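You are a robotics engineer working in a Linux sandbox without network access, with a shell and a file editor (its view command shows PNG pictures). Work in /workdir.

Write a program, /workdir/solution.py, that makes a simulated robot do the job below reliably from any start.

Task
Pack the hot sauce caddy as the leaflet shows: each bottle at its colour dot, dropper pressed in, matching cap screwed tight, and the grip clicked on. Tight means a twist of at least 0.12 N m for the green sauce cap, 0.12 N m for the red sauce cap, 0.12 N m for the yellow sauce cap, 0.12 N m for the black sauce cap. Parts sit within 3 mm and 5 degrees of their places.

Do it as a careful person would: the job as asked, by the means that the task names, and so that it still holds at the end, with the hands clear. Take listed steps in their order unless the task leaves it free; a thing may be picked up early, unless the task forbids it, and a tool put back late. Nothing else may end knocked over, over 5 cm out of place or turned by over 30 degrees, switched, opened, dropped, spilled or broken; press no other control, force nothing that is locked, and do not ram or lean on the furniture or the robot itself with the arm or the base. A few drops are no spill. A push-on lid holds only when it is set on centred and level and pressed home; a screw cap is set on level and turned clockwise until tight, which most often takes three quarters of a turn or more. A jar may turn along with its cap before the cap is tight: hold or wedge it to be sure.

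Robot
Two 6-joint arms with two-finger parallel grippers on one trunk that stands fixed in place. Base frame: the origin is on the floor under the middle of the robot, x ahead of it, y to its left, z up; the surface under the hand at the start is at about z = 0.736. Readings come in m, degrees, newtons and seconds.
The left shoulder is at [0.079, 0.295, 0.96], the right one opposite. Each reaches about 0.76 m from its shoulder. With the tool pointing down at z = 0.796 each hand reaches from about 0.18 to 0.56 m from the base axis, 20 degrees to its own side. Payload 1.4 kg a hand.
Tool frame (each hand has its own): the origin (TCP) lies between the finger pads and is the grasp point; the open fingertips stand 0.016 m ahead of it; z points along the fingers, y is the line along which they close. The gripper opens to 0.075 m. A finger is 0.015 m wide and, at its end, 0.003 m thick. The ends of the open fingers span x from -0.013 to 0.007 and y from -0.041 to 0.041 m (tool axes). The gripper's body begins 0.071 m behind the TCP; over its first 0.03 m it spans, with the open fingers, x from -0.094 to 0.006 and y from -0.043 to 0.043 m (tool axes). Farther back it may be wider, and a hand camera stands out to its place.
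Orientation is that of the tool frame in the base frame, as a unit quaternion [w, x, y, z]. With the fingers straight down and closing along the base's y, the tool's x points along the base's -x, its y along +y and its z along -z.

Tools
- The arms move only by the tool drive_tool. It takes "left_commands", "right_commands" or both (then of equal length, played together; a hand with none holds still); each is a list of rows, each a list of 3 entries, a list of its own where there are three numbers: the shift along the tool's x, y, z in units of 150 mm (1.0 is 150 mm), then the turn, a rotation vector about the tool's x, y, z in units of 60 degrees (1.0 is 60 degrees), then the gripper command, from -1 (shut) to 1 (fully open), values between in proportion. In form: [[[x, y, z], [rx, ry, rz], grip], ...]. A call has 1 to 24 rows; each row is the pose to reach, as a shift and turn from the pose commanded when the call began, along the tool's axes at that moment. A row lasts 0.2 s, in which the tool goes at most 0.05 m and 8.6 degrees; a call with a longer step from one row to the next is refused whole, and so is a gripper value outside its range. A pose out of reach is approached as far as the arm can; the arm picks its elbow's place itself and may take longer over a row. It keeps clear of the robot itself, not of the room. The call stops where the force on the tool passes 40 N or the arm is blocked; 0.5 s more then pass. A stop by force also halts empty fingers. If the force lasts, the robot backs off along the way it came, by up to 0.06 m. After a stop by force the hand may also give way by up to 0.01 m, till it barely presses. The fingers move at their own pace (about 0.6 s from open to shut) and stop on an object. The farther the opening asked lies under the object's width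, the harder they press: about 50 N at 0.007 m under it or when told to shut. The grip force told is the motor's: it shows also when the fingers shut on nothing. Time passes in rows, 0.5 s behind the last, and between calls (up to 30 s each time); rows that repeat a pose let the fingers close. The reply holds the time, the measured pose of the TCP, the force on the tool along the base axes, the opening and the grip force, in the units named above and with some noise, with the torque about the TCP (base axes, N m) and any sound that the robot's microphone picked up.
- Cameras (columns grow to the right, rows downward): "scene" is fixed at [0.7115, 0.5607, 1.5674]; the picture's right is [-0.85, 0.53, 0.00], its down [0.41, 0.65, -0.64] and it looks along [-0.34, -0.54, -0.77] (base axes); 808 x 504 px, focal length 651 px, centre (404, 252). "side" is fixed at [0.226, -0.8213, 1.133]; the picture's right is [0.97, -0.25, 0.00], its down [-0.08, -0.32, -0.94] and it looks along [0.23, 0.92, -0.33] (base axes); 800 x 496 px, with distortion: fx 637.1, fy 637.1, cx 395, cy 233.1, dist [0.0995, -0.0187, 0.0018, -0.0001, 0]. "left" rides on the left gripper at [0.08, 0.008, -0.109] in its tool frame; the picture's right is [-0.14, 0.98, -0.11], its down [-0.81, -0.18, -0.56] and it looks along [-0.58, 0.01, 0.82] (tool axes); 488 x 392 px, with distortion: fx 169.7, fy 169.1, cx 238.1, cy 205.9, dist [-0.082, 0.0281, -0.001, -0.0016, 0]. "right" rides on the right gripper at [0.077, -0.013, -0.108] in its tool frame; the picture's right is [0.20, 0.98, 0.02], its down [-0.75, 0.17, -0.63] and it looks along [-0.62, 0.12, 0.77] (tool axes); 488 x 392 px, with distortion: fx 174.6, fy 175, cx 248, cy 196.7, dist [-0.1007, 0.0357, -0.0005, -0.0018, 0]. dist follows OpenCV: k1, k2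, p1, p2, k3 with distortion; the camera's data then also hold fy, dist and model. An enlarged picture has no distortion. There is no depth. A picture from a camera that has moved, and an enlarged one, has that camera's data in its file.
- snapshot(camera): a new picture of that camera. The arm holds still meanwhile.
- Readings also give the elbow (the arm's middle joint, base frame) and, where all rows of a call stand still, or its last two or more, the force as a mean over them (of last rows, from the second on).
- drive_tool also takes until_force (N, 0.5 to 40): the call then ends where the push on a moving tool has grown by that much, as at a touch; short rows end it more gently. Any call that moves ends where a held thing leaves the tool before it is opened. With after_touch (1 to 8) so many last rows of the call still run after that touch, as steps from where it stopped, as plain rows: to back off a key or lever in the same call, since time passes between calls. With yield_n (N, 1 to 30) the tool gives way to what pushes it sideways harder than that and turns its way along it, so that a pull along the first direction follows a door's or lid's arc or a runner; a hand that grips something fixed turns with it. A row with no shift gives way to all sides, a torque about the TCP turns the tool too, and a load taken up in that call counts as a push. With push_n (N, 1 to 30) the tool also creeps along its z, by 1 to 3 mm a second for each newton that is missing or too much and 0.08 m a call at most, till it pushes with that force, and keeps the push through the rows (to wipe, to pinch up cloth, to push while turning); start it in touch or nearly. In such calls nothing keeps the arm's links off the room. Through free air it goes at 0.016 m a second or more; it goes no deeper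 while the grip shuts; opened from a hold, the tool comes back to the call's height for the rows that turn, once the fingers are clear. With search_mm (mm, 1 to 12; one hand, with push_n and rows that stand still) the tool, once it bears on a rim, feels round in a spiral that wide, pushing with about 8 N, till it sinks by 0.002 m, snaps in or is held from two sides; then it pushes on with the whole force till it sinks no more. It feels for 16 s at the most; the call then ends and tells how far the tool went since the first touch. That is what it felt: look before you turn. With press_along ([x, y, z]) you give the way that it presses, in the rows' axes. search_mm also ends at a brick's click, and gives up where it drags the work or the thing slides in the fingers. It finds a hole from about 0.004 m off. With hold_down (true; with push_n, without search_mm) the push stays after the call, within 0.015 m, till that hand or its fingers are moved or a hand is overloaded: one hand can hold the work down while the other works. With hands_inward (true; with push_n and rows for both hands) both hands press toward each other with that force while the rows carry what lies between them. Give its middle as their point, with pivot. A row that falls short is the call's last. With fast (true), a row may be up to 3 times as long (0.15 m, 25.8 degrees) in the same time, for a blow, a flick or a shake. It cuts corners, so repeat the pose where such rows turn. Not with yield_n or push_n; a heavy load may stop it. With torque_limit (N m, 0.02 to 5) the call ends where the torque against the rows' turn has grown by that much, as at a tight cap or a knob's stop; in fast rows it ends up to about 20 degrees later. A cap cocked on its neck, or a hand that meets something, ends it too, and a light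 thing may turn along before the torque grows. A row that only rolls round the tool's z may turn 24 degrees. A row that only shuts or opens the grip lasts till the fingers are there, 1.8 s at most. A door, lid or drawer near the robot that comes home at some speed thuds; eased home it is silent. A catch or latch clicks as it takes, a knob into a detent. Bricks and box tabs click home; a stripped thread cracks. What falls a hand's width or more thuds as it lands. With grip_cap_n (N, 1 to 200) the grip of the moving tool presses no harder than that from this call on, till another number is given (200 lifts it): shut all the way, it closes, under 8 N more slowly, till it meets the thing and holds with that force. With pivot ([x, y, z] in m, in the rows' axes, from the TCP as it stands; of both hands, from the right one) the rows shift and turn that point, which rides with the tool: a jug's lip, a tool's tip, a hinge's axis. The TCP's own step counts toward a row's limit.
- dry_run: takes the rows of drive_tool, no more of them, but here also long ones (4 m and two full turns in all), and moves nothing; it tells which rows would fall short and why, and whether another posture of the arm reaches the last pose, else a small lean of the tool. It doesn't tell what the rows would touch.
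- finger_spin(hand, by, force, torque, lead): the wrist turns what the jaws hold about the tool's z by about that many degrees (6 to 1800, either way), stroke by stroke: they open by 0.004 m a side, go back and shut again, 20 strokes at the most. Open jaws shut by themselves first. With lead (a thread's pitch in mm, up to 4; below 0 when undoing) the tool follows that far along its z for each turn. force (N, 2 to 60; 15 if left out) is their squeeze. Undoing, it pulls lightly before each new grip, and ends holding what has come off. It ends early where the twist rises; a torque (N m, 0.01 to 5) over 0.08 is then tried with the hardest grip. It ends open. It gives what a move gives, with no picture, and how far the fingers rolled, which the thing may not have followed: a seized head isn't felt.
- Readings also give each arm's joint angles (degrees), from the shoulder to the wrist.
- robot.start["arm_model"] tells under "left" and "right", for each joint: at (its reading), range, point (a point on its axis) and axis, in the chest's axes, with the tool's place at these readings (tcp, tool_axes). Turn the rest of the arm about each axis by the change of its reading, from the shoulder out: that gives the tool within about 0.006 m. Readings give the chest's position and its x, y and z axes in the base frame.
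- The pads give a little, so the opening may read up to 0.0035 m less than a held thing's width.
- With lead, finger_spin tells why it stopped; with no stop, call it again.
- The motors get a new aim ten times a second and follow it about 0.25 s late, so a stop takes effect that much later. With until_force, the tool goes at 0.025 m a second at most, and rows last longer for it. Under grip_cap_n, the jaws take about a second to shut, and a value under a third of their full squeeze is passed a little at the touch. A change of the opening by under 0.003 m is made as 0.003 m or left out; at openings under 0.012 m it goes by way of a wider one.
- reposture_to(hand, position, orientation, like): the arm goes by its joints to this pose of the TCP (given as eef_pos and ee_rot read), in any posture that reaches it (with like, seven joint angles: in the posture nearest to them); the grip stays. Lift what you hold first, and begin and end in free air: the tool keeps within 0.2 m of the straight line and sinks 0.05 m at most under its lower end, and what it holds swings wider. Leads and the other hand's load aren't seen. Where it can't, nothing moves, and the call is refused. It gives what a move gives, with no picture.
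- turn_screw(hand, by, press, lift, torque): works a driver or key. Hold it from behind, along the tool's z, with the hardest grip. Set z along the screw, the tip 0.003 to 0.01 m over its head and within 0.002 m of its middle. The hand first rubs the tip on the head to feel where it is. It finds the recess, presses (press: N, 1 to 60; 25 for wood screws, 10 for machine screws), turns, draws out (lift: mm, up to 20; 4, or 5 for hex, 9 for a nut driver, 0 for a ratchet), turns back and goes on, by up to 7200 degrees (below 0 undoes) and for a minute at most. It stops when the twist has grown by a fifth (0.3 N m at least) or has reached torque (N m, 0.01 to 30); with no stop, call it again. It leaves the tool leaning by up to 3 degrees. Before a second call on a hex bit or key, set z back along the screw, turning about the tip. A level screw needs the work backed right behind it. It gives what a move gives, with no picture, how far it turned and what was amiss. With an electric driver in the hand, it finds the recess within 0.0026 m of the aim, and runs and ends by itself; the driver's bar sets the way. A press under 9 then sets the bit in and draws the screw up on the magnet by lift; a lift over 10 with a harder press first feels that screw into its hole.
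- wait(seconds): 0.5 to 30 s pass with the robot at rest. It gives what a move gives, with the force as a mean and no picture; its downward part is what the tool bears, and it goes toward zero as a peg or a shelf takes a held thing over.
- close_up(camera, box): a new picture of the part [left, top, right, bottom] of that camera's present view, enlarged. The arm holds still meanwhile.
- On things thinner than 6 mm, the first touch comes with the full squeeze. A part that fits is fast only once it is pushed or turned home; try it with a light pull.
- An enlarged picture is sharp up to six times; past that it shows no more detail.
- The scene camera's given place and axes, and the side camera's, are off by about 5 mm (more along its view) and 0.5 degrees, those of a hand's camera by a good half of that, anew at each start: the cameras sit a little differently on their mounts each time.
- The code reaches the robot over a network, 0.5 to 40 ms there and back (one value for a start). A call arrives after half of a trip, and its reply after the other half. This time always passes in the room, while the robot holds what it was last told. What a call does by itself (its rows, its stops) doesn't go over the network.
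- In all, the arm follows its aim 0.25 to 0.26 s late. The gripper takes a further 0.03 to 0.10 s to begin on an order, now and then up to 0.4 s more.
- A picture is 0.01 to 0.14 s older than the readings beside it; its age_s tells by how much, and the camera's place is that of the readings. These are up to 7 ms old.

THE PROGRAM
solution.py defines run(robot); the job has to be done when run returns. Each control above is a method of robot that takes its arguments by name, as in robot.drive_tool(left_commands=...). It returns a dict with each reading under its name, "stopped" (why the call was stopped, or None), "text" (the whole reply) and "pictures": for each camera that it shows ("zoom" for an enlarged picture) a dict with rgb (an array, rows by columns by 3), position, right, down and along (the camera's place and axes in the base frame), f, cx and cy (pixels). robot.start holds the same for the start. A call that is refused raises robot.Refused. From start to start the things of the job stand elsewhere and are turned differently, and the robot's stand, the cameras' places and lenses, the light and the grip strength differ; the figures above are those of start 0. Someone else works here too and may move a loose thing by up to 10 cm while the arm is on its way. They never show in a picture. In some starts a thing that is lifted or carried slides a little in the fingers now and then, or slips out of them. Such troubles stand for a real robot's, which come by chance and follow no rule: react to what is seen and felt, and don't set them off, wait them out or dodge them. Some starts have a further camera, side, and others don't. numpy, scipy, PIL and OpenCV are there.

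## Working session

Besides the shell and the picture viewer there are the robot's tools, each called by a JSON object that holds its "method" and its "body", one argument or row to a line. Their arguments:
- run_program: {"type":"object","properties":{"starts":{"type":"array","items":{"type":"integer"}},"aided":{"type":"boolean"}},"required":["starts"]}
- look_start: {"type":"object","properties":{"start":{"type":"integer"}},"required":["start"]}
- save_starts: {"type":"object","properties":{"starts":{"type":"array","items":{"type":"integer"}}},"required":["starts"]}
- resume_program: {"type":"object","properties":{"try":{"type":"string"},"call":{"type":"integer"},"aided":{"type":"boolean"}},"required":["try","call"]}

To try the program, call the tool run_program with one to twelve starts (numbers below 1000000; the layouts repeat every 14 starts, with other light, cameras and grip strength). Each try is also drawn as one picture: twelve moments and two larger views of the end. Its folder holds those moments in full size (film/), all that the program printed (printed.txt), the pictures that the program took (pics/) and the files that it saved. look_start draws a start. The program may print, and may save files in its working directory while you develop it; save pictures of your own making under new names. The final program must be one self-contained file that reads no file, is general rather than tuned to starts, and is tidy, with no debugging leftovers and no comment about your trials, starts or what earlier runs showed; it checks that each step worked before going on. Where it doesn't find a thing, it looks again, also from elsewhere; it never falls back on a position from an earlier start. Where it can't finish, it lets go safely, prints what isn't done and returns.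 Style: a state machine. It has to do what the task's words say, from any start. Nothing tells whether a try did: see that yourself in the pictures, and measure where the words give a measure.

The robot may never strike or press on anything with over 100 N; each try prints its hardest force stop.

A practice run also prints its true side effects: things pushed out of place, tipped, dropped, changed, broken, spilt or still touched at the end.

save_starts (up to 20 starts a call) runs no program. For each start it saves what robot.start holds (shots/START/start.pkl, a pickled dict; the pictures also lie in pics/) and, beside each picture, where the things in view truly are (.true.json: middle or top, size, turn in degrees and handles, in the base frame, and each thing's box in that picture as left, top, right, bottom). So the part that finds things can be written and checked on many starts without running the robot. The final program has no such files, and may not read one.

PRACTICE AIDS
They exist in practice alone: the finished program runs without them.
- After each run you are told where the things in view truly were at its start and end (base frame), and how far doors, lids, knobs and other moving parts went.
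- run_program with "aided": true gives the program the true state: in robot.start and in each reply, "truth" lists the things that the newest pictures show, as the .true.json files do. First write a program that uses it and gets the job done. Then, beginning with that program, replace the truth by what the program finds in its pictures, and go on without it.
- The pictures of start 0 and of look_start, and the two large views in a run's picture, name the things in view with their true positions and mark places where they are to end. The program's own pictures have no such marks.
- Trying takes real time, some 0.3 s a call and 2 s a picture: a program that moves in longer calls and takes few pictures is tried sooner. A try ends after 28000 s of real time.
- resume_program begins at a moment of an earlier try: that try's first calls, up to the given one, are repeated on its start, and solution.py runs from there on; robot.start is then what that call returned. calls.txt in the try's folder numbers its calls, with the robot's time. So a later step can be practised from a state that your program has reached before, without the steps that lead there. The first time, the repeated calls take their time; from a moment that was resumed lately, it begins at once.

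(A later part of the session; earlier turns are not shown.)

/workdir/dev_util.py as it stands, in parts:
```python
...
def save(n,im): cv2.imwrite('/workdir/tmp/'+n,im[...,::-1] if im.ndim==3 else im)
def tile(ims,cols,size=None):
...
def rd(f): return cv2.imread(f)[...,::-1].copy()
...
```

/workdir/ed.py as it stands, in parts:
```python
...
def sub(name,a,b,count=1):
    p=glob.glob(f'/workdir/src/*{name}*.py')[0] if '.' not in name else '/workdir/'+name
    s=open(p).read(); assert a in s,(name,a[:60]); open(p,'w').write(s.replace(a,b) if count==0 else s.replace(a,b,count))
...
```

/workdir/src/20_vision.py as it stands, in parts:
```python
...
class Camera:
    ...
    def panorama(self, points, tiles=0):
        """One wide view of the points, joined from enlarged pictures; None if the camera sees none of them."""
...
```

```bash
cd /workdir && cat src/70_skills.py
```

```text
# ---------------------------------------------------------------- moving, taking and setting down

IN_HAND = np.array([1.5 * MM, 0.4 * MM, 1.5 * MM, 0.7 * DEG, 2.5 * DEG, 0.7 * DEG])
TIGHT = 0.22  # N m; well over what is asked, as the reading is rough


class Worker:
    """The skills that all steps share. One arm works while the other stands aside and watches."""

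    def __init__(self, station):
        self.station, self.planner, self.arm, self.turn = station, Planner(station), None, np.eye(4)

    # moving

    def travel(self, arm, goal, pace=0.034):
        if arm.lost_aim:
            arm.regain_aim()
        path = [arm.q]
        for q in self.planner.route(arm, goal):
            share = np.linspace(0, 1, int(arm.sweep(path[-1], q) / pace) + 3)[1:, None]
            path += list(path[-1] + (q - path[-1]) * (share - np.sin(2 * np.pi * share) / 10))
        arm.follow(path)

    def stand_aside(self, arm):
        points = apply(self.station.caddy.pose, corners((-0.07, 0, 0.07), (-0.07, 0, 0.07), (0.05, 0.12, 0.19)))
        self.travel(arm, self.planner.vantage(arm, points))

    def engage(self, arm):
        if self.arm is not arm:
            self.stand_aside(self.station.partner(arm))
        self.arm = arm

    def glide(self, T, pace=0.012, **options):
        """Moves the tool straight to a pose."""
        arm, start = self.arm, self.arm.world()
        turn, shift = to_rotvec(T[:3, :3] @ start[:3, :3].T), T[:3, 3] - start[:3, 3]
        shares = np.linspace(0, 1, int(max(norm(shift), 0.15 * norm(turn)) / pace) + 2)[1:]
        arm.follow([arm.solve(pose(to_matrix(turn * s) @ start[:3, :3], start[:3, 3] + shift * s)) for s in shares],
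                   **options)

    def set_fingers(self, opening, force=200):
        self.arm.opening = min(opening, WIDEST)
        self.arm.send([self.arm.q + self.arm.lead(self.arm.q, 0) + self.arm.push] * 5, grip_cap_n=force)

    def let_go(self, rise=0.045):
        """Stops pressing, opens the fingers a little and raises the hand."""
        arm = self.arm
        arm.follow([arm.q] * 2, rest=0)
        arm.held = None
        self.set_fingers(max(arm.opening, arm.gap + LEAVING_GAP + 2 * MM) if arm.opening < arm.gap else arm.opening)
        self.glide(lifted(arm.world(), 0.02), 0.007)
        arm.follow(np.linspace(arm.q, self.planner.raised(arm, arm.q, rise - 0.02), 3)[1:])

    # seeing

    def sight(self, part, looseness=1.0):
        """Locates a part that may have shifted a little, also by what is fitted to it; tells whether it is there."""
        station = self.station
        play = IN_HAND if part.frame.parent in station.arms else part.play
        tops = [top for top in station.caps + station.droppers if top.base is part and top.fitted][:1]
        for times in (looseness, 3):
            part.frame.loosen(play * times)
            if any(station.look(*tops, part)):
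                return True
        return False

    def require(self, *parts, looseness=1.0):
        for part in parts:
            if not self.sight(part, looseness):
                raise Trouble(f"the {part} isn't where it was")

    # taking

    def grasp(self, part, plan):
        """Brings the open hand over a part, makes sure that the part is still there, and shuts the fingers on it."""
        self.engage(plan.arm)
        arm = self.arm
        arm.opening = min(plan.width + TAKING_GAP, WIDEST)
        self.travel(arm, self.planner.raised(arm, arm.solve(part.pose @ plan.hold), 0.045))
        self.require(part)
        target = part.pose @ plan.hold
        self.glide(lifted(target, 0.025), 0.008, free=True)
        self.glide(target, 0.006, free=True)
        miss = arm.settle(target, 0.9 * MM, tries=6)
        if miss > 4 * MM:
            raise Trouble(f"the hand doesn't get to the {part}")
        self.set_fingers(0)
        debug("grasp", versus(self.station, part), "miss %.1f gap %.1f of %.1f" % (miss / MM, arm.gap / MM, plan.width / MM))  # DEV
        if not -4.5 * MM < arm.gap - plan.width < 3 * MM:
            raise Trouble(f"the fingers missed the {part}")

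    def lift(self, part, plan, rise):
        """Lifts a part that the fingers have centred between them."""
        arm = self.arm
        T = inv(arm.world()) @ part.pose
        pinch, across = apply(plan.hold, [PAD])[0], unit(plan.hold[:3, 1] * [1, 1, 0])
        pinch -= across * (across @ pinch) * (part.kind is not CADDY)
        R = swing(T[:3, :3] @ across, [0, 1, 0]) @ T[:3, :3]
        T = pose(R, apply(T, [pinch])[0] * [1, 0, 1] - R @ pinch)
        self.station.attach(part, arm, IN_HAND, arm.world() @ T)
        arm.held, arm.width, part.entered = part, arm.gap, False
        if rise:
            self.glide(lifted(arm.world(), rise), 0.006)
        self.require(part, looseness=0)
        debug("held", versus(self.station, part), to_rotvec(part.frame.T[:3, :3] @ R.T) / DEG, (part.frame.T - T)[:3, 3] / MM)  # DEV

    def take(self, part, plan):
        if not np.isfinite(plan.cost):
            raise Trouble(f"no hand can move the {part}")
        self.grasp(part, plan)
        if part.kind in (CADDY, BOTTLE, CAP) and not part.entered:
            self.station.spots.append(part.spot())
        self.lift(part, plan, plan.rise)

    # setting down

    def tool_for(self, goal):
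        """The tool pose that puts the held part at a pose."""
        return goal @ inv(self.arm.held.frame.local())

    def best_turn(self, goal, drop):
        """The turn of the held part about its axis that suits the arm best at a goal."""
        arm, turns = self.arm, self.arm.held.kind.turns
        cost = self.planner.rate(arm, self.tool_for(goal @ turns), arm.gap + LEAVING_GAP,
                                 self.planner.obstacles(arm), drop)
        if not np.isfinite(cost.min()):
            raise Trouble(f"the {arm.held} can't be set down as it is held")
        return turns[cost.argmin()]

    def put_down(self, goal):
        """Sets the held part down on the table or on a board."""
        station, arm, part = self.station, self.arm, self.arm.held
        goal = inv(station.table.world()) @ goal @ self.best_turn(goal, 0.012)
        self.travel(arm, arm.solve(self.tool_for(shifted(station.table.world() @ goal, 0.018 * UP))))
        self.sight(part)
        goal = station.table.world() @ goal
        self.glide(self.tool_for(shifted(goal, 5 * MM * UP)), 0.005, free=True)
        arm.settle(self.tool_for(shifted(goal, 5 * MM * UP)), 1.5 * MM, self.foot(), tries=4)
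        self.glide(self.tool_for(shifted(goal, -2 * MM * UP)), 0.003)
        station.attach(part, station.table, spread(2, 0, 0, 2) if part.kind in GROUNDED else spread(2, 1, 1, 2), goal)
        self.let_go()
        self.require(part)
        debug("put down", versus(station, part))  # DEV

    def put_aside(self):
        """Puts the held part on the free spot that suits the arm best."""
        arm, part = self.arm, self.arm.held
        stops = self.planner.stops(part)
        cost = self.planner.rate(arm, self.tool_for(stops[:, None] @ part.kind.turns), arm.gap + LEAVING_GAP,
                                 self.planner.obstacles(arm), 0.012, 4)
        if not np.isfinite(cost).any():
            raise Trouble(f"there is no place to put the {part} down")
        self.put_down(stops[cost.min(1).argmin()])

    def foot(self):
        """Points round the lower end of the held part, in the tool's axes."""
        part = self.arm.held
        x, y, _ = part.shape.vertices.max(0) * part.scale
        return apply(part.frame.local(), corners((-x, x), (-y, y), (0,)))

    def over_seat(self, height, aside=(0, 0, 0)):
        """The tool pose that has the held part over its seat."""
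        return self.tool_for(self.arm.held.seat @ pose(p=aside + height * UP) @ self.turn)

    def swing_down(self, depth):
        return np.eye(6)[1] * depth / self.arm.levers(self.arm.q, self.foot().mean(0))[1]

    def poise(self, entry, tries=12):
        """Holds the part just off a tool pose, so that the shoulder alone can swing it down there."""
        arm, foot = self.arm, self.foot()
        q = arm.rough_solve(entry)
        above = arm.predict(q - self.swing_down(2.5 * MM))
        way = unit((apply(above, foot) - apply(arm.predict(q), foot)).mean(0))
        return arm.settle(above, arm.held.fitting.play * MM, foot, 0.8 * way, tries)

    def line_up(self):
        """Holds the part over its seat, by sight."""
        arm, part = self.arm, self.arm.held
        self.travel(arm, self.planner.raised(arm, arm.solve(self.over_seat(part.depth)), 0.018))
        for attempt in range(4):
            self.require(part.base, part, looseness=1 / (1 + 4 * attempt))
            miss = self.poise(self.over_seat(part.depth), 0)
            debug("line_up", "%.2f" % (miss / MM), versus(self.station, part), "||", versus(self.station, part.base))  # DEV
            if miss < 2 * part.fitting.play * MM:
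                break
            if not attempt:
                self.glide(self.over_seat(part.depth + 0.009), 0.004, free=True)
            self.poise(self.over_seat(part.depth))

    def peck(self, tries=8):
        """Dips the held part at the opening of its seat, a little elsewhere each time, until it goes in."""
        arm, part = self.arm, self.arm.held
        for attempt in range(tries):
            aside = part.fitting.play * MM * np.sqrt(max(attempt - 1, 0)) * rot(2, 2.4 * attempt)[:, 0]
            self.poise(self.over_seat(part.depth, aside))
            for _ in range(2):
                over = part.misfit().above - part.depth
                arm.follow(np.linspace(arm.q, arm.q + self.swing_down(over + 4.5 * MM), 4)[1:])
                debug("peck", attempt, offset(part), "of %.1f" % (part.depth / MM), arm.force)  # DEV
                if part.misfit().above < part.depth - min(2.5 * MM, 0.35 * part.depth):
                    return
            arm.follow([arm.q - self.swing_down(3.5 * MM)])
        raise Trouble(f"the {part} doesn't enter its seat")

    def press(self, part, most):
        """Presses down on a part; on one that clicks home, harder and harder till it does."""
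        arm, clicks = self.arm, part.fitting.clicks
        for force in np.linspace(0, most, most // 3 + 1)[1:] if clicks else [most]:
            arm.follow([arm.q] * 3, arm.exerting(arm.q, -force * UP, part.centre))
            debug("press %d" % force, offset(part), arm.force, self.station.sounds)  # DEV
            if clicks and any("snap" in sound or "click" in sound for sound in self.station.sounds):
                part.clicked = True
                return

    def insert(self):
        """Puts the held part into its seat and lets go."""
        arm, part = self.arm, self.arm.held
        if part.in_seat():
            self.turn = pose(rot(2, heading((inv(part.seat) @ part.pose)[:3, 0])))
        else:
            self.turn = self.best_turn(part.seat, part.depth)
            self.line_up()
            self.peck()
        self.station.sounds.clear()
        if part.kind is BOTTLE:
            self.glide(self.over_seat(2.5 * MM), 0.004)
            self.require(part.base, part, looseness=0.5)
            arm.settle(self.over_seat(2.5 * MM), 0.7 * MM, self.foot(), tries=6)
        if not part.fitting.clicks:
            self.glide(self.over_seat(0), 0.004)
            self.glide(self.over_seat(-2 * MM), 0.004)
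        if part.fitting.force:
            self.press(part, part.fitting.force)
        debug("down", offset(part), arm.force)  # DEV
        if part.misfit().above > 0.012:
            raise Trouble(f"the {part} is stuck on its way in")
        self.station.attach(part, part.base.frame, spread(1, 1.5, 1, 1))
        part.entered = True
        self.let_go()
        self.require(part.base, part)
        debug("inserted", offset(part), versus(self.station, part), "||", versus(self.station, part.base))  # DEV

    def push_home(self, part):
        """Presses a part that stands in its seat with the tips of the shut fingers."""
        touches = from_above(0, 0, part.kind.height / MM, 0, slants=SLANTS[SLANTS >= 0])
        plan = self.planner.transfer(part, [part.pose], 0.02, 0, grasps=touches)
        if not np.isfinite(plan.cost):
            raise Trouble(f"no hand can press the {part}")
        self.engage(plan.arm)
        arm = self.arm
        arm.opening = 0
        self.travel(arm, self.planner.raised(arm, arm.solve(part.pose @ plan.hold), 0.02))
        self.require(part.base, part)
        self.glide(shifted(part.pose @ plan.hold, 3 * MM * UP), 0.005, free=True)
        arm.settle(shifted(part.pose @ plan.hold, 3 * MM * UP), 0.6 * MM)
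        self.station.sounds.clear()
        self.glide(shifted(part.pose @ plan.hold, -MM * UP), 0.003)
        self.press(part, 33)
        self.let_go()
        part.frame.loosen(spread(0.3, 2, 1, 0))
        self.require(part.base, part)

    # screwing

    def twist(self):
        """The torque about the upright that the tool meets."""
        return np.mean([self.station.call("wait", seconds=0.5)[self.arm.side + "_ft_torque"][2] for _ in range(3)])

    def screw(self, cap, plan):
        """Turns a cap stroke by stroke, with a grip that slips before the thread can strip, till it is tight."""
        station, arm, force = self.station, plan.turner, 20
        self.arm, arm.opening = arm, CAP_GRASPS[0].width * cap.scale + RETURN_GAP
        opening, stroke = arm.opening, shifted(plan.stroke, cap.pose[:3, 3])
        self.travel(arm, self.planner.raised(arm, arm.solve(stroke[0]), 0.035))
        self.require(cap.base, looseness=0.5)
        stroke = shifted(plan.stroke, cap.pose[:3, 3])
        arm.settle(lifted(stroke[0], 0.02), MM, tries=4)
        self.glide(stroke[0], 0.006, free=True)
        arm.settle(stroke[0], 0.8 * MM, tries=4)
        arm.follow([arm.solve(T) for T in stroke])
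        idle = self.twist()
        for _ in range(int(1500 * DEG / STROKE_STEP / (len(stroke) - 1))):
            arm.follow([arm.solve(T) for T in stroke[::-1]], free=True)
            cap.frame.loosen(spread(0.1, 0.8, 0.1, 0))
            cap.base.frame.loosen(spread(0.7, 0, 0.2, 0))
            station.look(cap)
            stroke = shifted(plan.stroke, cap.pose[:3, 3])
            down = cap.misfit().above < (SCREWED_DOWN + 1.5 - cap.place[2]) * MM * cap.scale
            force += 4 * down
            arm.settle(stroke[0], 0.6 * MM, tries=4)
            self.set_fingers(0, force)
            path = [arm.solve(T) for T in stroke]
            arm.follow(path, [arm.exerting(q, -8 * UP, cap.centre) for q in path])
            twist = arm.torque[2] - idle
            twist = self.twist() - idle if twist > 0.7 * TIGHT else twist
            debug("stroke", offset(cap), "force %d twist %.2f idle %.2f gap %.1f" % (force, twist, idle, arm.gap / MM), arm.force, versus(station, cap).split("|")[-1], versus(station, cap.base).split("|")[-1])  # DEV
            arm.follow([arm.q] * 2, rest=0)
            self.set_fingers(opening)
            if down and twist > TIGHT:
                cap.tight, cap.place[2] = True, SCREWED_DOWN
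                break
        self.let_go()
        self.stand_aside(arm)
```

```bash
cd /workdir && cat src/80_job.py; cat devlib.py; cat loadsrc.py; cat solution.py; cat ed.py; cat L; cat m.py
```

```text
# ---------------------------------------------------------------- the job

class State(Enum):
    SURVEY = auto()
    CADDY = auto()
    DOTS = auto()
    DIVIDERS = auto()
    BOTTLES = auto()
    DROPPERS = auto()
    CAPS = auto()
    TIGHTEN = auto()
    GRIP = auto()
    INSPECT = auto()
    RECOVER = auto()
    GIVE_UP = auto()
    DONE = auto()


class Job:
    """The state machine. Each state does one piece of work, checks it, and names the next state."""

    TRIES, TROUBLES = 7, 20

    def __init__(self, robot):
        self.robot, self.station = robot, Station(robot)
        self.worker = Worker(self.station)
        self.planner = self.worker.planner
        self.tries, self.troubles, self.eyes = Counter(), 0, []
        self.berth, self.votes = None, np.zeros((len(CELLS), len(COLOURS)))

    def run(self, state=State.SURVEY):
        while state is not State.DONE:
            checkpoint(self, state)  # DEV
            try:
                state = getattr(self, state.name.lower())()
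            except (Trouble, self.robot.Refused) as trouble:
                print(f"{state.name}: {trouble}")
                debug("TROUBLE", state.name, trouble)  # DEV
                self.troubles += 1
                if state is State.GIVE_UP:
                    break
                state = State.RECOVER if self.troubles < self.TROUBLES else State.GIVE_UP
        print("Not done: " + ", ".join(self.undone()) if self.undone() else "The caddy is packed.")

    def undone(self):
        return ([f"the {part} isn't in its place" for part in self.station.parts if part.base and not part.fitted]
                + [f"the {cap} isn't tight" for cap in self.station.caps if not cap.tight])

    def survey(self):
        """Looks over the table from a new vantage, checks what is known and searches for what isn't."""
        station, worker, first = self.station, self.worker, not self.eyes
        for arm in station.arms:
            arm.opening = arm.opening if arm.held else 0.04
            worker.travel(arm, self.planner.vantage(arm, station.workspace(0.1), self.eyes[-6:]))
            self.eyes.append(arm.mount.world()[:3, 3])
            if first:
                station.calibrate_mount(arm)
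        worker.arm = None
        for part in station.known():
            if part.kind.grasps and not part.fitted and part.frame.parent not in station.arms:
                self.check_on(part)
        missing = [part for part in station.parts if not part.found]
        if any(part.kind.grasps for part in missing):
            search = Search(station)
            for part in missing:
                search.find(part)
                debug("found" if part.found else "MISSING", versus(station, part))  # DEV
        again = first and not all(part.found for part in station.parts if part.kind.grasps)
        return State.SURVEY if again else State.CADDY

    def check_on(self, part):
        """Looks for a loose part at and near its last place, and notes if it is gone."""
        station = self.station
        if not self.worker.sight(part):
            part.frame.loosen(spread(5, 4, 0.25 / part.radius, 0.3 / part.radius) * (part.kind not in GROUNDED))
            part.found = station.locate(part, station.photograph(part, []), least=2) > 0
        if part.entered and not (part.found and part.in_seat()):
            part.entered = False
            station.attach(part, station.table, spread(1, 1, 2, 2))

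    def caddy(self):
        """Brings the caddy to where both hands can work on it."""
        caddy, worker = self.station.caddy, self.worker
        if not caddy.found:
            raise Trouble("the caddy isn't in sight")
        if not caddy.fitted:
            if caddy.frame.parent is self.station.table:
                self.berth = self.planner.berthing()
                debug("berth %.1f" % self.berth.cost, self.berth.goal[:3, 3] / MM, heading(self.berth.goal[:3, 0]) / DEG) if np.isfinite(self.berth.cost) else 0  # DEV
                worker.take(caddy, self.berth)
            worker.engage(self.berth.arm)
            worker.put_down(self.berth.goal)
            caddy.fitted, worker.arm = True, None
        return State.DOTS

    def dots(self):
        """Reads the colour dots on the caddy's floor and walls, and so gives each bottle its place."""
        station, caddy = self.station, self.station.caddy
        if any(bottle.place[:2].any() for bottle in station.bottles):
            return State.DIVIDERS
        views = station.photograph(caddy, [])
        for votes, cell in zip(self.votes, CELLS):
            colours = station.colours(apply(caddy.sized, DOTS * (*cell, 1)), views)
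            votes += np.bincount(np.argmax([likeness(colours, colour) for colour in COLOURS], 0), minlength=len(COLOURS))
        orders = sorted((self.votes[order, range(len(order))].sum(), order)
                        for order in itertools.permutations(range(len(CELLS))))
        debug("dots", self.votes.tolist(), orders[-2:])  # DEV
        if orders[-1][0] - orders[-2][0] < 8:
            raise Trouble("the colour dots can't be told apart")
        for bottle, k in zip(station.bottles, orders[-1][1]):
            bottle.place[:2] = np.multiply(CELLS[k], (DOT_X, DOT_Y))
        return State.DIVIDERS

    def dividers(self):
        return State.DIVIDERS if self.fit_next([self.station.low, self.station.tall]) else State.BOTTLES

    def bottles(self):
        return State.BOTTLES if self.fit_next(self.easiest_first(self.station.bottles)) else State.DROPPERS

    def droppers(self):
        return State.DROPPERS if self.fit_next(self.easiest_first(self.station.droppers)) else State.CAPS

    def caps(self):
        if any(cap.fitted and not cap.tight for cap in self.station.caps):
            return State.TIGHTEN
        return State.CAPS if self.fit_next(self.easiest_first(self.station.caps)) else State.GRIP

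    def tighten(self):
        """One hand holds a bottle while the other screws its cap tight."""
        worker, cap = self.worker, next(cap for cap in self.station.caps if cap.fitted and not cap.tight)
        self.count_try(cap)
        bottle, plan = cap.base, self.planner.screwing(cap)
        if not plan:
            raise Trouble(f"the hands can't get at the {cap}")
        debug("screwing", cap, plan.turner.side, "cost %.1f slant %.0f stroke %d" % (plan.cost, plan.slant / DEG, 5 * len(plan.stroke) - 5))  # DEV
        worker.grasp(bottle, plan)
        worker.screw(cap, plan)
        worker.arm = plan.arm
        worker.let_go()
        worker.require(bottle.base, bottle)
        self.judge(bottle)
        return State.BOTTLES

    def grip(self):
        return State.GRIP if self.fit_next([self.station.grip]) else State.INSPECT

    def inspect(self):
        """With the hands clear, checks once more what may have shifted."""
        station, worker = self.station, self.worker
        for arm in station.arms:
            worker.stand_aside(arm)
        worker.sight(station.caddy)
        for part in (station.tall, station.grip, *station.bottles):
            if worker.sight(part):
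                self.judge(part)
        return State.DIVIDERS if self.undone() else State.DONE

    def recover(self):
        """Frees the hands, the upper one first, and notes what they have lost."""
        station, worker = self.station, self.worker
        station.call("wait", seconds=1)
        for arm in sorted(station.arms, key=lambda arm: -arm.world()[2, 3]):
            worker.arm, part = arm, arm.held
            if arm.lost_aim:
                arm.regain_aim()
            if part and arm.gap < min(0.5 * arm.width, 3 * MM):
                debug("LOST", part)  # DEV
                station.attach(part, station.table, spread(1, 1, 1, 1))
                part.found, arm.held = False, None
            if not arm.held:
                worker.let_go()
            elif part.base and part.in_seat():
                worker.glide(shifted(arm.world(), (part.depth + 0.008 - part.misfit().above) * UP), 0.005)
            if arm.held and self.tries[part] % 3 == 2:
                worker.put_aside()
            if station.caddy.found:
                worker.stand_aside(arm)
        return State.SURVEY

    def give_up(self):
        """Lets go safely and takes the hands clear."""
        for arm in sorted(self.station.arms, key=lambda arm: -arm.world()[2, 3]):
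            self.worker.arm = arm
            if arm.lost_aim:
                arm.regain_aim()
            self.worker.put_aside() if arm.held else self.worker.let_go()
            self.worker.stand_aside(arm)
        return State.DONE

    # fitting one part

    @staticmethod
    def easiest_first(parts):
        return sorted(parts, key=lambda part: (not isinstance(part.frame.parent, Arm), not part.entered, not part.found,
                                               tilt_of(part.pose) > 10 * DEG, part.centre[0]))

    def count_try(self, part):
        self.tries[part] += 1
        if self.tries[part] > self.TRIES:
            self.troubles = self.TROUBLES
            raise Trouble(f"the {part} has been tried too often")

    def fit_next(self, parts):
        """Has one go at the first of some parts that isn't in its place; tells whether there was one."""
        worker, part = self.worker, next((part for part in parts if not part.fitted), None)
        if not part:
            return False
        self.count_try(part)
        if not part.found:
            raise Trouble(f"the {part} isn't in sight")
        if part.entered and part.fitting.clicks:
            worker.push_home(part)
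        elif self.fetch(part):
            worker.insert()
        self.judge(part)
        return True

    def fetch(self, part):
        """Takes a part so that it can go to its seat, or else puts it where that is easier; tells which."""
        worker, planner = self.worker, self.planner
        if part.frame.parent in self.station.arms:
            worker.engage(part.frame.parent)
            return True
        rise, drop = (2 * MM, 0.01) if part.entered else (0.015 if part.kind.round else 0.024, part.depth + 0.004)
        capped = any(cap.base is part and cap.tight for cap in self.station.caps)
        direct = planner.transfer(part, [part.seat], rise, drop, grasps=CAPPED_GRASPS if capped else None)
        plan = direct if direct.cost < 7 or part.entered else min(direct, planner.staging(part), key=lambda p: p.cost)
        debug("fetch", part, "direct %.1f plan %.1f" % (direct.cost, plan.cost), *((plan.arm.side, plan.hold[:3, 3] / MM, "slant %.0f" % (180 - tilt_of(plan.hold) / DEG)) if np.isfinite(plan.cost) else ()))  # DEV
        worker.take(part, plan)
        if plan is not direct:
            worker.put_down(plan.goal)
        return plan is direct

    def judge(self, part):
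        """Notes whether a part sits well, and if so, ties it to its seat."""
        misfit, seat = part.misfit(), part.seat
        home = part.clicked or misfit.above < (0.9 if part.fitting.clicks else 2.4) * MM
        part.entered = part.entered and part.in_seat()
        part.fitted = part.entered and home and misfit.aside < 2.2 * MM and misfit.tilt < 4 * DEG
        debug("judge", part, part.fitted, offset(part))  # DEV
        if part.fitted and part.kind is not TALL_DIVIDER:
            aside = (inv(seat) @ part.pose)[:3, 3] * [1, 1, 0] * (part.kind is BOTTLE)
            self.station.attach(part, part.base.frame, part.play / 3, seat @ pose(p=aside))
        elif not part.entered:
            self.station.attach(part, self.station.table, spread(1, 1, 1, 1))


def run(robot):
    Job(robot).run()
# dev helpers executed after the sources
import sys,time,pickle,traceback
np.set_printoptions(precision=1,suppress=True,linewidth=200,floatmode='fixed')
DEV=SimpleNamespace(log=None,n=0,calls=0,truth=[],pics=True)
def debug(*a):
    if DEV.log is None: DEV.log=open('log.txt','w')
    print('[%d]'%DEV.calls,*a,file=DEV.log,flush=True)
def debug_fit(st,body,first,traces):
    e=st.estimator; x=e.x; out=[]; sur=e.surprise if traces else 0
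    for t0 in first:
        view=t0.view; DEV.n+=1; cam=([k for k,c in st.cameras.items() if c.frame is view.frame] or['?'])[0]
        rel=lambda:apply(inv(view.frame.world()),[body.centre])[0]; e.x=e.kept; a=rel(); e.x=x; d=norm(rel()-a)
        ok=[t for t in traces if t.view is view]; f=ok[0] if ok else Trace(view,body,st.blockers())
        if not ok:
            f.merit=0
            if len(f.ids): f.search(4); f.equations(1.3)
        out.append('#%d %s %s%.2f/%.1f d%.1f'%(DEV.n,cam[:2],'' if ok else '!',f.merit,t0.share,d/MM))
        if not DEV.pics: continue
        im=view.rgb.copy()
        for t,c in((t0,(255,0,255)),(f,(0,255,255))):
            for p in t.pixels: cv2.circle(im,tuple((p*16).astype(int)),8 if t is t0 else 14,c,-1,cv2.LINE_AA,4)
        lo=np.maximum(t0.pixels.min(0)-60,0).astype(int); hi=(t0.pixels.max(0)+60).astype(int); im=im[lo[1]:hi[1],lo[0]:hi[0]].copy()
        cv2.putText(im,'%d %.2f'%(DEV.n,f.merit),(3,14),0,.5,(255,255,0),1)
        os.makedirs('fits',exist_ok=True); cv2.imwrite('fits/%04d.jpg'%DEV.n,im[...,::-1],[1,90])
    debug('  fit',body if isinstance(body,Part) else 'other','x2 %.0f'%sur,' '.join(out))
class Spy:
    def __init__(s,robot): s.r=robot; s.start=robot.start; s.Refused=robot.Refused
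    def __getattr__(s,n):
        def f(**k):
            r=getattr(s.r,n)(**k); DEV.calls+=1; DEV.last=r; DEV.time=r.get('time',getattr(DEV,'time',0))
            if r.get('truth'):
                new={t['name'] for t in r['truth']}; DEV.truth=r['truth']+[t for t in DEV.truth if t['name'] not in new]
            if r.get('stopped'): debug('STOPPED',r['stopped'])
            for l in r['text'].split('\n'):
                if n not in('close_up','snapshot') and not l.startswith(('time','left','right','chest','truth')): debug('TEXT',l[:200])
            return r
        return f
def true_pose(t,kind,scale):
    R=rot(2,t['yaw']*DEG)@rot(1,t['tilt']*DEG)
    return pose(R,t['centre']-R@(kind.shape.centre*scale))
def seed(st,truth,noise=3):
    scale=[t for t in truth if t['name']=='tall divider'][0]['size'][2]/.176; dr=iter(st.droppers)
    for t in truth:
        n=t['name']; w=n.split()
        p={'sauce caddy':st.caddy,'low divider':st.low,'tall divider':st.tall,'caddy grip':st.grip}.get(n) or (next(dr) if n=='dropper insert' else st.bottles[w[0]] if w[-1]=='bottle' else st.caps[w[0]] if w[-1]=='cap' else None)
        if p: st.attach(p,st.table,spread(noise,noise if p is not st.caddy else 0,.2,noise),true_pose(t,p.kind,scale)); p.found=True
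        if p is st.caddy: st.table.T[2,3]=t['foot_top_z'][0]; p.frame.T[2,3]=0
    return scale
def show(p): T=p.pose; return '%s %s yaw %.1f tilt %.1f'%(p,p.centre/MM,heading(T[:3,0])/DEG,tilt_of(T)/DEG)
def versus(st,p):
    c=[t for t in DEV.truth if t['name'].split()[-1] in (p.kind.name.split()[-1],'insert' if p.kind is DROPPER else '')]
    if not c: return show(p)
    t=min(c,key=lambda t:norm(t['centre']-p.centre)); return show(p)+' | true %s yaw %s tilt %s'%(np.array(t['centre'])/MM,t['yaw'],t['tilt'])
def offline(s):
    import dev_util
    st=Station(SimpleNamespace(start=dev_util.load(s))); DEV.truth=dev_util.truth(s); st.estimator.size=seed(st,DEV.truth); return st
def debug_move(a,start,path,sense,shy,free):
    with open('moves.pkl','ab') as f: pickle.dump(dict(call=DEV.calls,side=a.side,start=start,path=np.array(path),sense=sense,shy=shy,free=free,q=a.q,aim=a.aim,push=a.push,extra=a.extra,lead=a.lead(a.q,sense),held=str(a.held),force=a.force,torque=a.torque,who=sys._getframe(2).f_code.co_name),f)
def offset(part):
    E=inv(part.seat)@part.pose; return '%s t%s'%(E[:3,3]/MM,E[:2,2]/DEG)+('' if part.kind.round else ' y%.1f'%((heading(E[:3,0])/DEG+90)%180-90))
def _names(robot):
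    d={n:v for n,v in globals().items() if isinstance(v,(type,Kind)) and n!='SimpleNamespace'}; d.update({n+'.shape':v.shape for n,v in list(d.items()) if isinstance(v,Kind)}); d['robot']=robot; return d
def checkpoint(job,state):
    ids={id(v):n for n,v in _names(job.robot).items()}; os.makedirs('ck',exist_ok=True)
    with open('ck/%04d.pkl'%DEV.calls,'wb') as f:
        p=pickle.Pickler(f); p.persistent_id=lambda o:ids.get(id(o)); p.dump((job,state.name,DEV.calls,DEV.truth))
    debug('STATE',state.name,'t %.0f cpu %.0f'%(getattr(DEV,'time',0),time.process_time()))
def restore(robot,file):
    names=_names(robot); u=pickle.Unpickler(open(glob.glob(file)[0],'rb')); u.persistent_load=names.get
    job,state,DEV.calls,DEV.truth=u.load(); return job,State[state]
def dev_run(robot,hook=None):
    robot=Spy(robot)
    try:
        if robot.start.get('time',1)>0:
            job,state=restore(robot,open('/workdir/resume.txt').read().strip()); job.station.call('wait',seconds=.5)
        else: job,state=Job(robot),State.SURVEY
        if hook: hook(job)
        job.run(state)
    except Exception: debug(traceback.format_exc()); print(traceback.format_exc()[-150:])
def resume(robot,file,make=lambda r:Station(r)):
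    file=glob.glob('/workdir/runs/'+file+'.pkl')[0]; d=pickle.load(open(file,'rb')); now=robot.start
    robot.start=d.get('start') or pickle.load(open('/workdir/shots/%s/start.pkl'%file.split('start')[1].split('/')[0],'rb'))
    made=make(robot); st=getattr(made,'station',made); e=st.estimator; m=e.members; e.P=np.pad(d['P'],(0,len(e.x)-len(d['P']))); e.size=d['size']
    for f,s in zip(m[:m.index(st.table)+1],d['members']):
        if isinstance(f,Frame): f.parent=None if s['parent'] is None else m[s['parent']]; f.T=s['T']
        else: f.__dict__.update(s); f.held=None if s['held'] is None else st.parts[s['held']]
    for a in st.arms: a.read(now)
    DEV.more=d['more']; return made
def assembled(st,x,y,yaw,capz=124):
    s=st.scale*MM; c=st.caddy.frame; z=np.zeros(6); c.place(st.table,pose(rot(2,yaw*DEG),(x,y,0)),z)
    st.low.frame.place(c,pose(rot(2,np.pi/2),(0,0,FLOOR*s)),z); st.tall.frame.place(c,pose(p=(0,0,FLOOR*s)),z)
    for col,cell,d in zip(COLOURS,CELLS,st.droppers):
        b=st.bottles[col].frame; b.place(c,pose(p=np.array([*cell,1])*(DOT_X,DOT_Y,FLOOR)*s),z); d.frame.place(b,pose(p=132.5*s*UP),z); st.caps[col].frame.place(b,pose(p=capz*s*UP),z)
def replay(s,k=0,st=None,make=lambda r:Station(r)):
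    d=sorted(glob.glob('/workdir/runs/*_start%d/survey0.pkl'%s))[-1].rsplit('/',1)[0]; S=pickle.load(open(d+'/survey%d.pkl'%k,'rb')); cache={}; made=None
    if st is None: made=resume(SimpleNamespace(start=S['last']),d.split('/')[-1]+'/aside%d'%k,make); st=getattr(made,'station',made)
    else:
        for a in st.arms: a.read(S['last'])
    def close_up(camera,box):
        c=st.cameras[camera]; zoom=c.size[0]/(box[2]-box[0]); f=c.f*zoom; hi=bool(f>1.15*S['panos'][camera,False]['f'] and (camera,True) in S['panos']); p=S['panos'][camera,hi]; DEV.calls+=1
        if (camera,hi) not in cache: cache[camera,hi]=cv2.imread(d+'/pano%d_%s_%d.jpg'%(k,camera,hi))[...,::-1].copy()
        m=((np.array(box[:2])+box[2:])/2-c.centre)/c.f; u=m
        for _ in range(9): r2=min(u@u,3); u=m/(1+c.bulge[0]*r2+c.bulge[1]*r2**2)
        cen=c.size/2-u*f; g=f/p['f']; sh=cen-.5-g*(np.array([p['cx'],p['cy']])-.5)
        if abs(g-1)<.03: g=1.; f=p['f']; sh=np.round(cen-np.array([p['cx'],p['cy']])); cen=sh+[p['cx'],p['cy']]
        return {'pictures':{'zoom':dict(rgb=cv2.warpAffine(cache[camera,hi],np.column_stack([g*np.eye(2),sh]),c.size.tolist()),f=f,cx=cen[0],cy=cen[1])}}
    for n,c in st.cameras.items(): c.panorama=lambda pts,n=n,c=c:View(dict(S['panos'][n,False],rgb=cv2.imread(d+'/pano%d_%s_0.jpg'%(k,n))[...,::-1]),c.frame)
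    st.robot.close_up=close_up; DEV.truth=S['truth']; return made or st
import glob
for _f in sorted(glob.glob('/workdir/src/*.py'))+['/workdir/devlib.py']: exec(compile(open(_f).read(),_f,'exec'))
exec(open('/workdir/loadsrc.py').read())
def run(robot): dev_run(robot)
import glob
def sub(name,a,b,count=1):
    p=glob.glob(f'/workdir/src/*{name}*.py')[0] if '.' not in name else '/workdir/'+name
    s=open(p).read(); assert a in s,(name,a[:60]); open(p,'w').write(s.replace(a,b) if count==0 else s.replace(a,b,count))
def between(name,a,b,new):
    p=glob.glob(f'/workdir/src/*{name}*.py')[0] if '.' not in name else '/workdir/'+name
    s=open(p).read(); i=s.index(a); j=s.index(b,i+1) if b else len(s); open(p,'w').write(s[:i]+new+s[j:])
#!/bin/bash
# L run from to [width] [-f]
awk -v a=$2 -v b=$3 '{n=substr($1,2)+0} n>=a&&n<=b' /workdir/runs/$1/log.txt | { [ "$5" = -f ] && grep -v "settle\|route" || grep -v "  fit\|settle\|route\|candidate"; } | sed 's/  */ /g;s/\[ /[/g' | cut -c1-${4:-150}
import sys,os
from dev_util import *
# m.py run cols width ids/files...
run,cols,w=sys.argv[1],int(sys.argv[2]),int(sys.argv[3]); ims=[]
d=(glob.glob(f'/workdir/runs/{run}') or [run])[0]
for f in sys.argv[4:]:
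    i=rd(f'{d}/fits/{int(f):04d}.jpg' if f.isdigit() else f'{d}/{f}'); k=min(w/i.shape[1],.72*w/i.shape[0])
    ims.append(cv2.resize(i,None,fx=k,fy=k,interpolation=cv2.INTER_AREA if k<1 else cv2.INTER_CUBIC))
save('a.png',tile(ims,cols))
```

```bash
cd /workdir && cat > build.py <<'E'
# python build.py [dev]  -> solution.py (final self-contained, or the dev loader)
import glob,sys,shutil
if 'dev' in sys.argv: shutil.copy('/workdir/tmp/sol_dev.py','/workdir/solution.py'); sys.exit()
s=''.join(l for f in sorted(glob.glob('/workdir/src/*.py')) for l in open(f) if not l.rstrip().endswith('# DEV'))
compile(s,'solution.py','exec'); assert 'debug' not in s
open('/workdir/tmp/final.py','w').write(s)
if 'keep' not in sys.argv: open('/workdir/solution.py','w').write(s)
print(len(s.split('\n')),'lines')
E
python - <<'E'
import ed
ed.sub('vision','def panorama(self, points, tiles=0):','def panorama(self, points):')
ed.sub('vision','tiles = tiles or (2 if self.f > 0.5 * self.size[0] else 4)','tiles = 2 if self.f > 0.5 * self.size[0] else 4')
E
python build.py keep; ls runs | tr '\n' ' '; df -h . | tail -1; cat dev_util.py | head -40
python - <<'E'
from dev_util import *
ims=[rd(f'/workdir/shots/{s}/pics/000_scene.png')[40:460,60:760] for s in (0,1,3,5,7,12)]
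save('a.png',tile(ims,2))
E
```

```text
2298 lines
002_start0 003_start0 006_start0 006_start3 006_start5 006_start9 007_start8 008_start8 009_start0 010_start11 010_start12 010_start3 011_start3 011_start9 012_start3 013_start9 014_start11 015_start11 016_start11 017_start11 018_start0 019_start0 019_start11 019_start3 020_start11 021_start11 022_start11 023_start11 024_start11 025_start11 026_start11 029_start0 029_start1 029_start10 029_start11 029_start12 029_start2 029_start3 029_start4 029_start5 029_start6 029_start7 029_start8 029_start9 030_start0 030_start11 030_start2 030_start3 031_start0 /dev/vda        252G  5.3G   76G   7% /
import pickle, json, glob, numpy as np, cv2
def load(s): return pickle.load(open(f'/workdir/shots/{s}/start.pkl','rb'))
def truth(s):
    out={}
    for f in glob.glob(f'/workdir/shots/{s}/pics/*.true.json'):
        for t in json.load(open(f))['things']:
            out[(t['name'],tuple(t['centre']))]=t
    return sorted(out.values(),key=lambda t:t['name'])
def save(n,im): cv2.imwrite('/workdir/tmp/'+n,im[...,::-1] if im.ndim==3 else im)
def tile(ims,cols,size=None):
    if size: ims=[cv2.resize(i,size,interpolation=cv2.INTER_AREA) for i in ims]
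    h=max(i.shape[0] for i in ims);w=max(i.shape[1] for i in ims)
    rows=(len(ims)+cols-1)//cols
    o=np.zeros((rows*h,cols*w,3),np.uint8)
    for k,i in enumerate(ims):
        if i.ndim==2: i=np.dstack([i]*3)
        o[k//cols*h:k//cols*h+i.shape[0],k%cols*w:k%cols*w+i.shape[1]]=i
    return o
def rd(f): return cv2.imread(f)[...,::-1].copy()
def proj(p,X):
    d=np.asarray(X,float)-np.array(p['position']); z=d@np.array(p['along'])
    x=d@np.array(p['right'])/z; y=d@np.array(p['down'])/z
    if 'dist' in p:
        k1,k2,p1,p2,k3=p['dist']; r=x*x+y*y; g=1+k1*r+k2*r*r+k3*r**3
        x,y=x*g+2*p1*x*y+p2*(r+2*x*x), y*g+p1*(r+2*y*y)+2*p2*x*y
    return np.stack([p['f']*x+p['cx'],p.get('fy',p['f'])*y+p['cy']],-1)
def ortho(p,z,x=(0.15,0.85),y=(-0.6,0.65),res=0.002):
    X,Y=np.meshgrid(np.arange(x[1],x[0],-res),np.arange(y[1],y[0],-res),indexing='ij')
    uv=proj(p,np.stack([X,Y,0*X+z],-1)).astype(np.float32)-0.5
    return cv2.remap(p['rgb'],uv[...,0],uv[...,1],cv2.INTER_LINEAR)
def rect(p,o,ex_,ey_,ur,vr,ppm,sc=1,step=10):
    U,V=np.meshgrid(np.arange(ur[0],ur[1],1/ppm),np.arange(vr[1],vr[0],-1/ppm))
    X=np.array(o)+sc*1e-3*(U[...,None]*ex_+V[...,None]*np.array(ey_))
    uv=proj(p,X).astype(np.float32)-0.5
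    im=cv2.remap(p['rgb'],uv[...,0],uv[...,1],cv2.INTER_CUBIC)
    im=(255*(im/255)**.7).astype(np.uint8); g=im.copy()
    for u in range(-300,300,step):
        x=int((u-ur[0])*ppm); cv2.line(g,(x,0),(x,2000),(0,255,255),1); y=int((vr[1]-u)*ppm); cv2.line(g,(0,y),(2000,y),(0,255,255),1)
    im=cv2.addWeighted(im,.75,g,.25,0)
    for u in range(-300,300,step):
```

View /workdir/tmp/a.png

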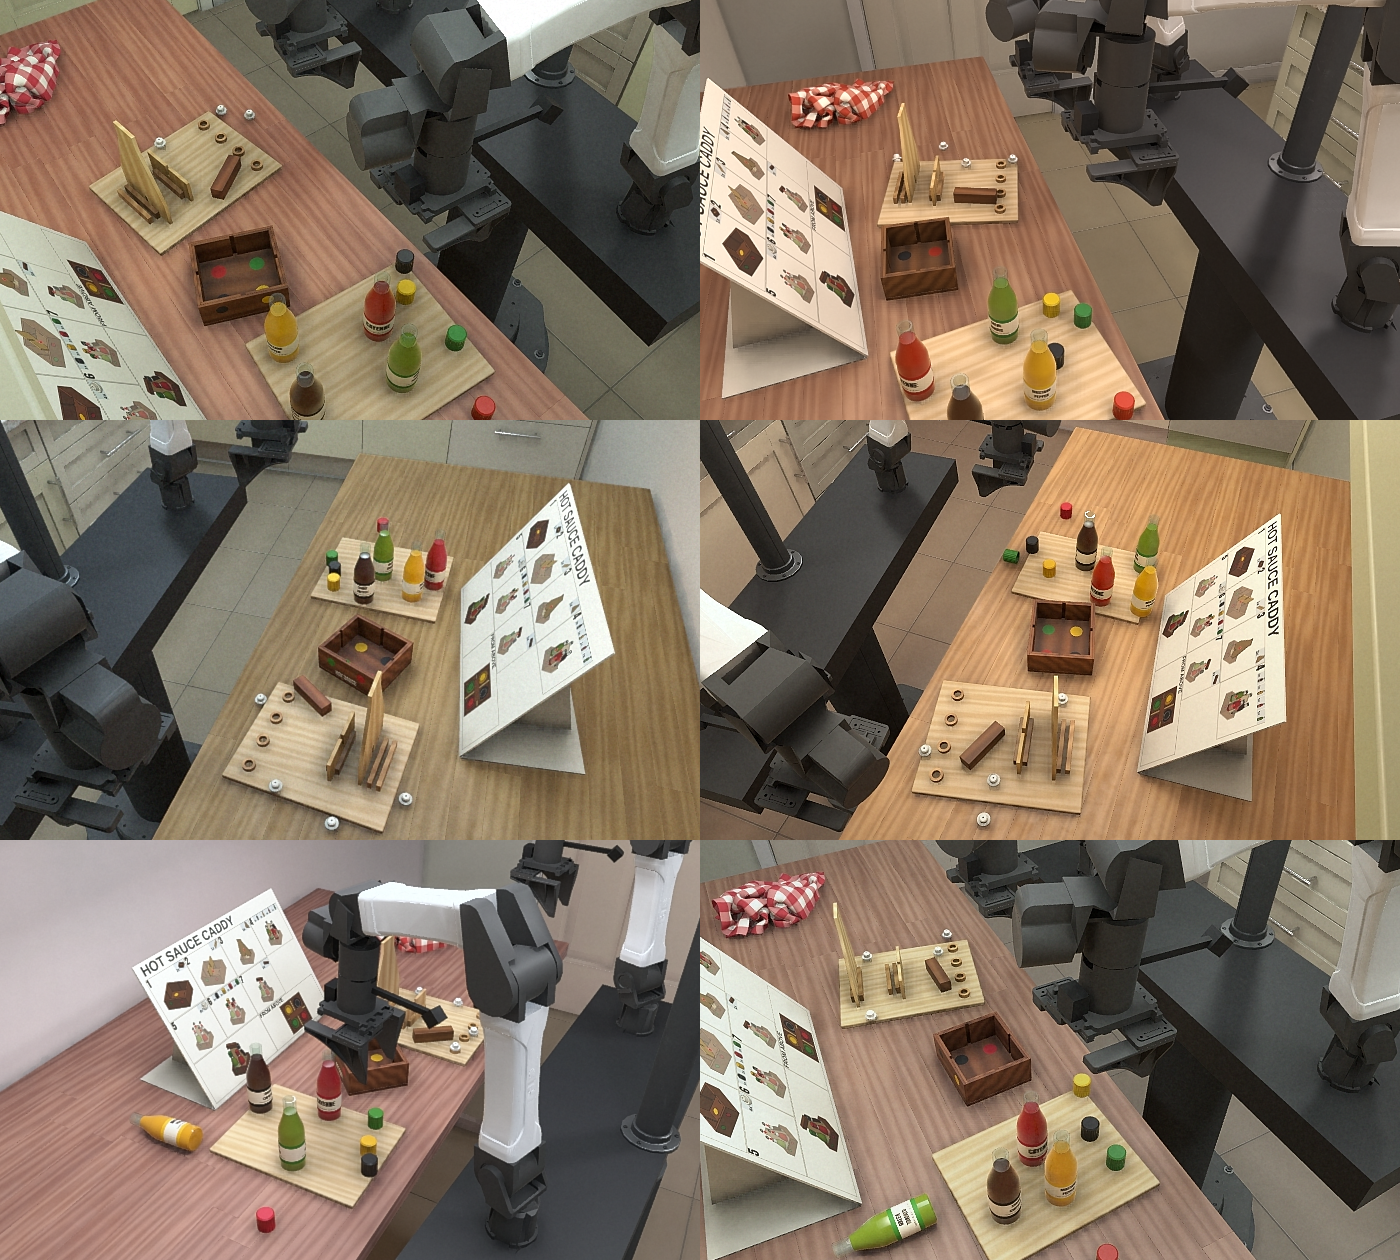

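```bash
cd /workdir && for s in 2 3 11; do grep STATE runs/030_start$s/log.txt | tail -1; ls -l --time-style=full-iso runs/030_start$s/ck | sed -n '2p;$p' | cut -c30-; ls runs/030_start$s/pics | grep -c png; done; ./L 030_start0 250 335 170 | tail -22; cat tmp/det.py
```

```text
[1269] STATE GIVE_UP t 1045 cpu 80
03 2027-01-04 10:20:15.892686734 +0000 0000.pkl
78 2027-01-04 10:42:35.560735697 +0000 1269.pkl
704
[1359] STATE GIVE_UP t 972 cpu 104
47 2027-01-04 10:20:15.429120601 +0000 0000.pkl
00 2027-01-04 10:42:17.066251716 +0000 1359.pkl
820
[1166] STATE GIVE_UP t 1019 cpu 99
79 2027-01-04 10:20:15.168686707 +0000 0000.pkl
45 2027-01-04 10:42:24.520735294 +0000 1166.pkl
646
[330] found tall divider [532.8 -194.7 767.8] yaw -77.4 tilt 85.1 | true [531.0 -196.0 766.0] yaw 102.0 tilt 85
[330] STATE CADDY t 152 cpu 38
[330] STATE DOTS t 152 cpu 38
[330] STATE DIVIDERS t 152 cpu 38
[330] fetch tall divider direct inf plan inf
[330] TROUBLE DIVIDERS no hand can move the tall divider
[330] STATE RECOVER t 152 cpu 39
exec(open('/workdir/loadsrc.py').read())
drop=sys.argv[1].split(',')
for s in map(int,sys.argv[2:]):
    os.system('rm -rf /workdir/tmp/d%d; mkdir /workdir/tmp/d%d'%(s,s)); os.chdir('/workdir/tmp/d%d'%s); DEV.log=None; DEV.n=DEV.calls=0
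    job=replay(s,make=Job); st=job.station; [st.cameras.pop(n,0) for n in drop]; S=Search(st); o=[]; t0=time.time()
    for p in st.parts:
        S.find(p); debug(versus(st,p))
        if not p.found: o.append('MISSING %s'%p); continue
        if not p.kind.grasps: o.append('%s %s y%.0f'%(str(p)[:2],np.int32(p.pose[:2,3]/MM),heading(p.pose[:3,0])/DEG)+(' %s'%np.int32(np.diag(p.offset)[:2]*(268,218)) if p.kind is BOARD else '')); continue
        c=[t for t in DEV.truth if all(w in t['name'] for w in str(p).split())]; t=min(c,key=lambda t:norm(t['centre']-p.centre)); e=(p.centre-t['centre'])/MM; dt=tilt_of(p.pose)/DEG-t['tilt']
        if p is st.caddy: e0=e
        if norm(e-e0)>6 or abs(dt)>3: o.append('%s %s t%.0f'%(p,e-e0,dt))
    print(s,'%.0fs'%(time.time()-t0),DEV.calls,e0,'|'.join(o)); [c.__dict__.pop('panorama') for c in st.cameras.values()]; DEV.calls=0; checkpoint(job,State.CADDY)
```

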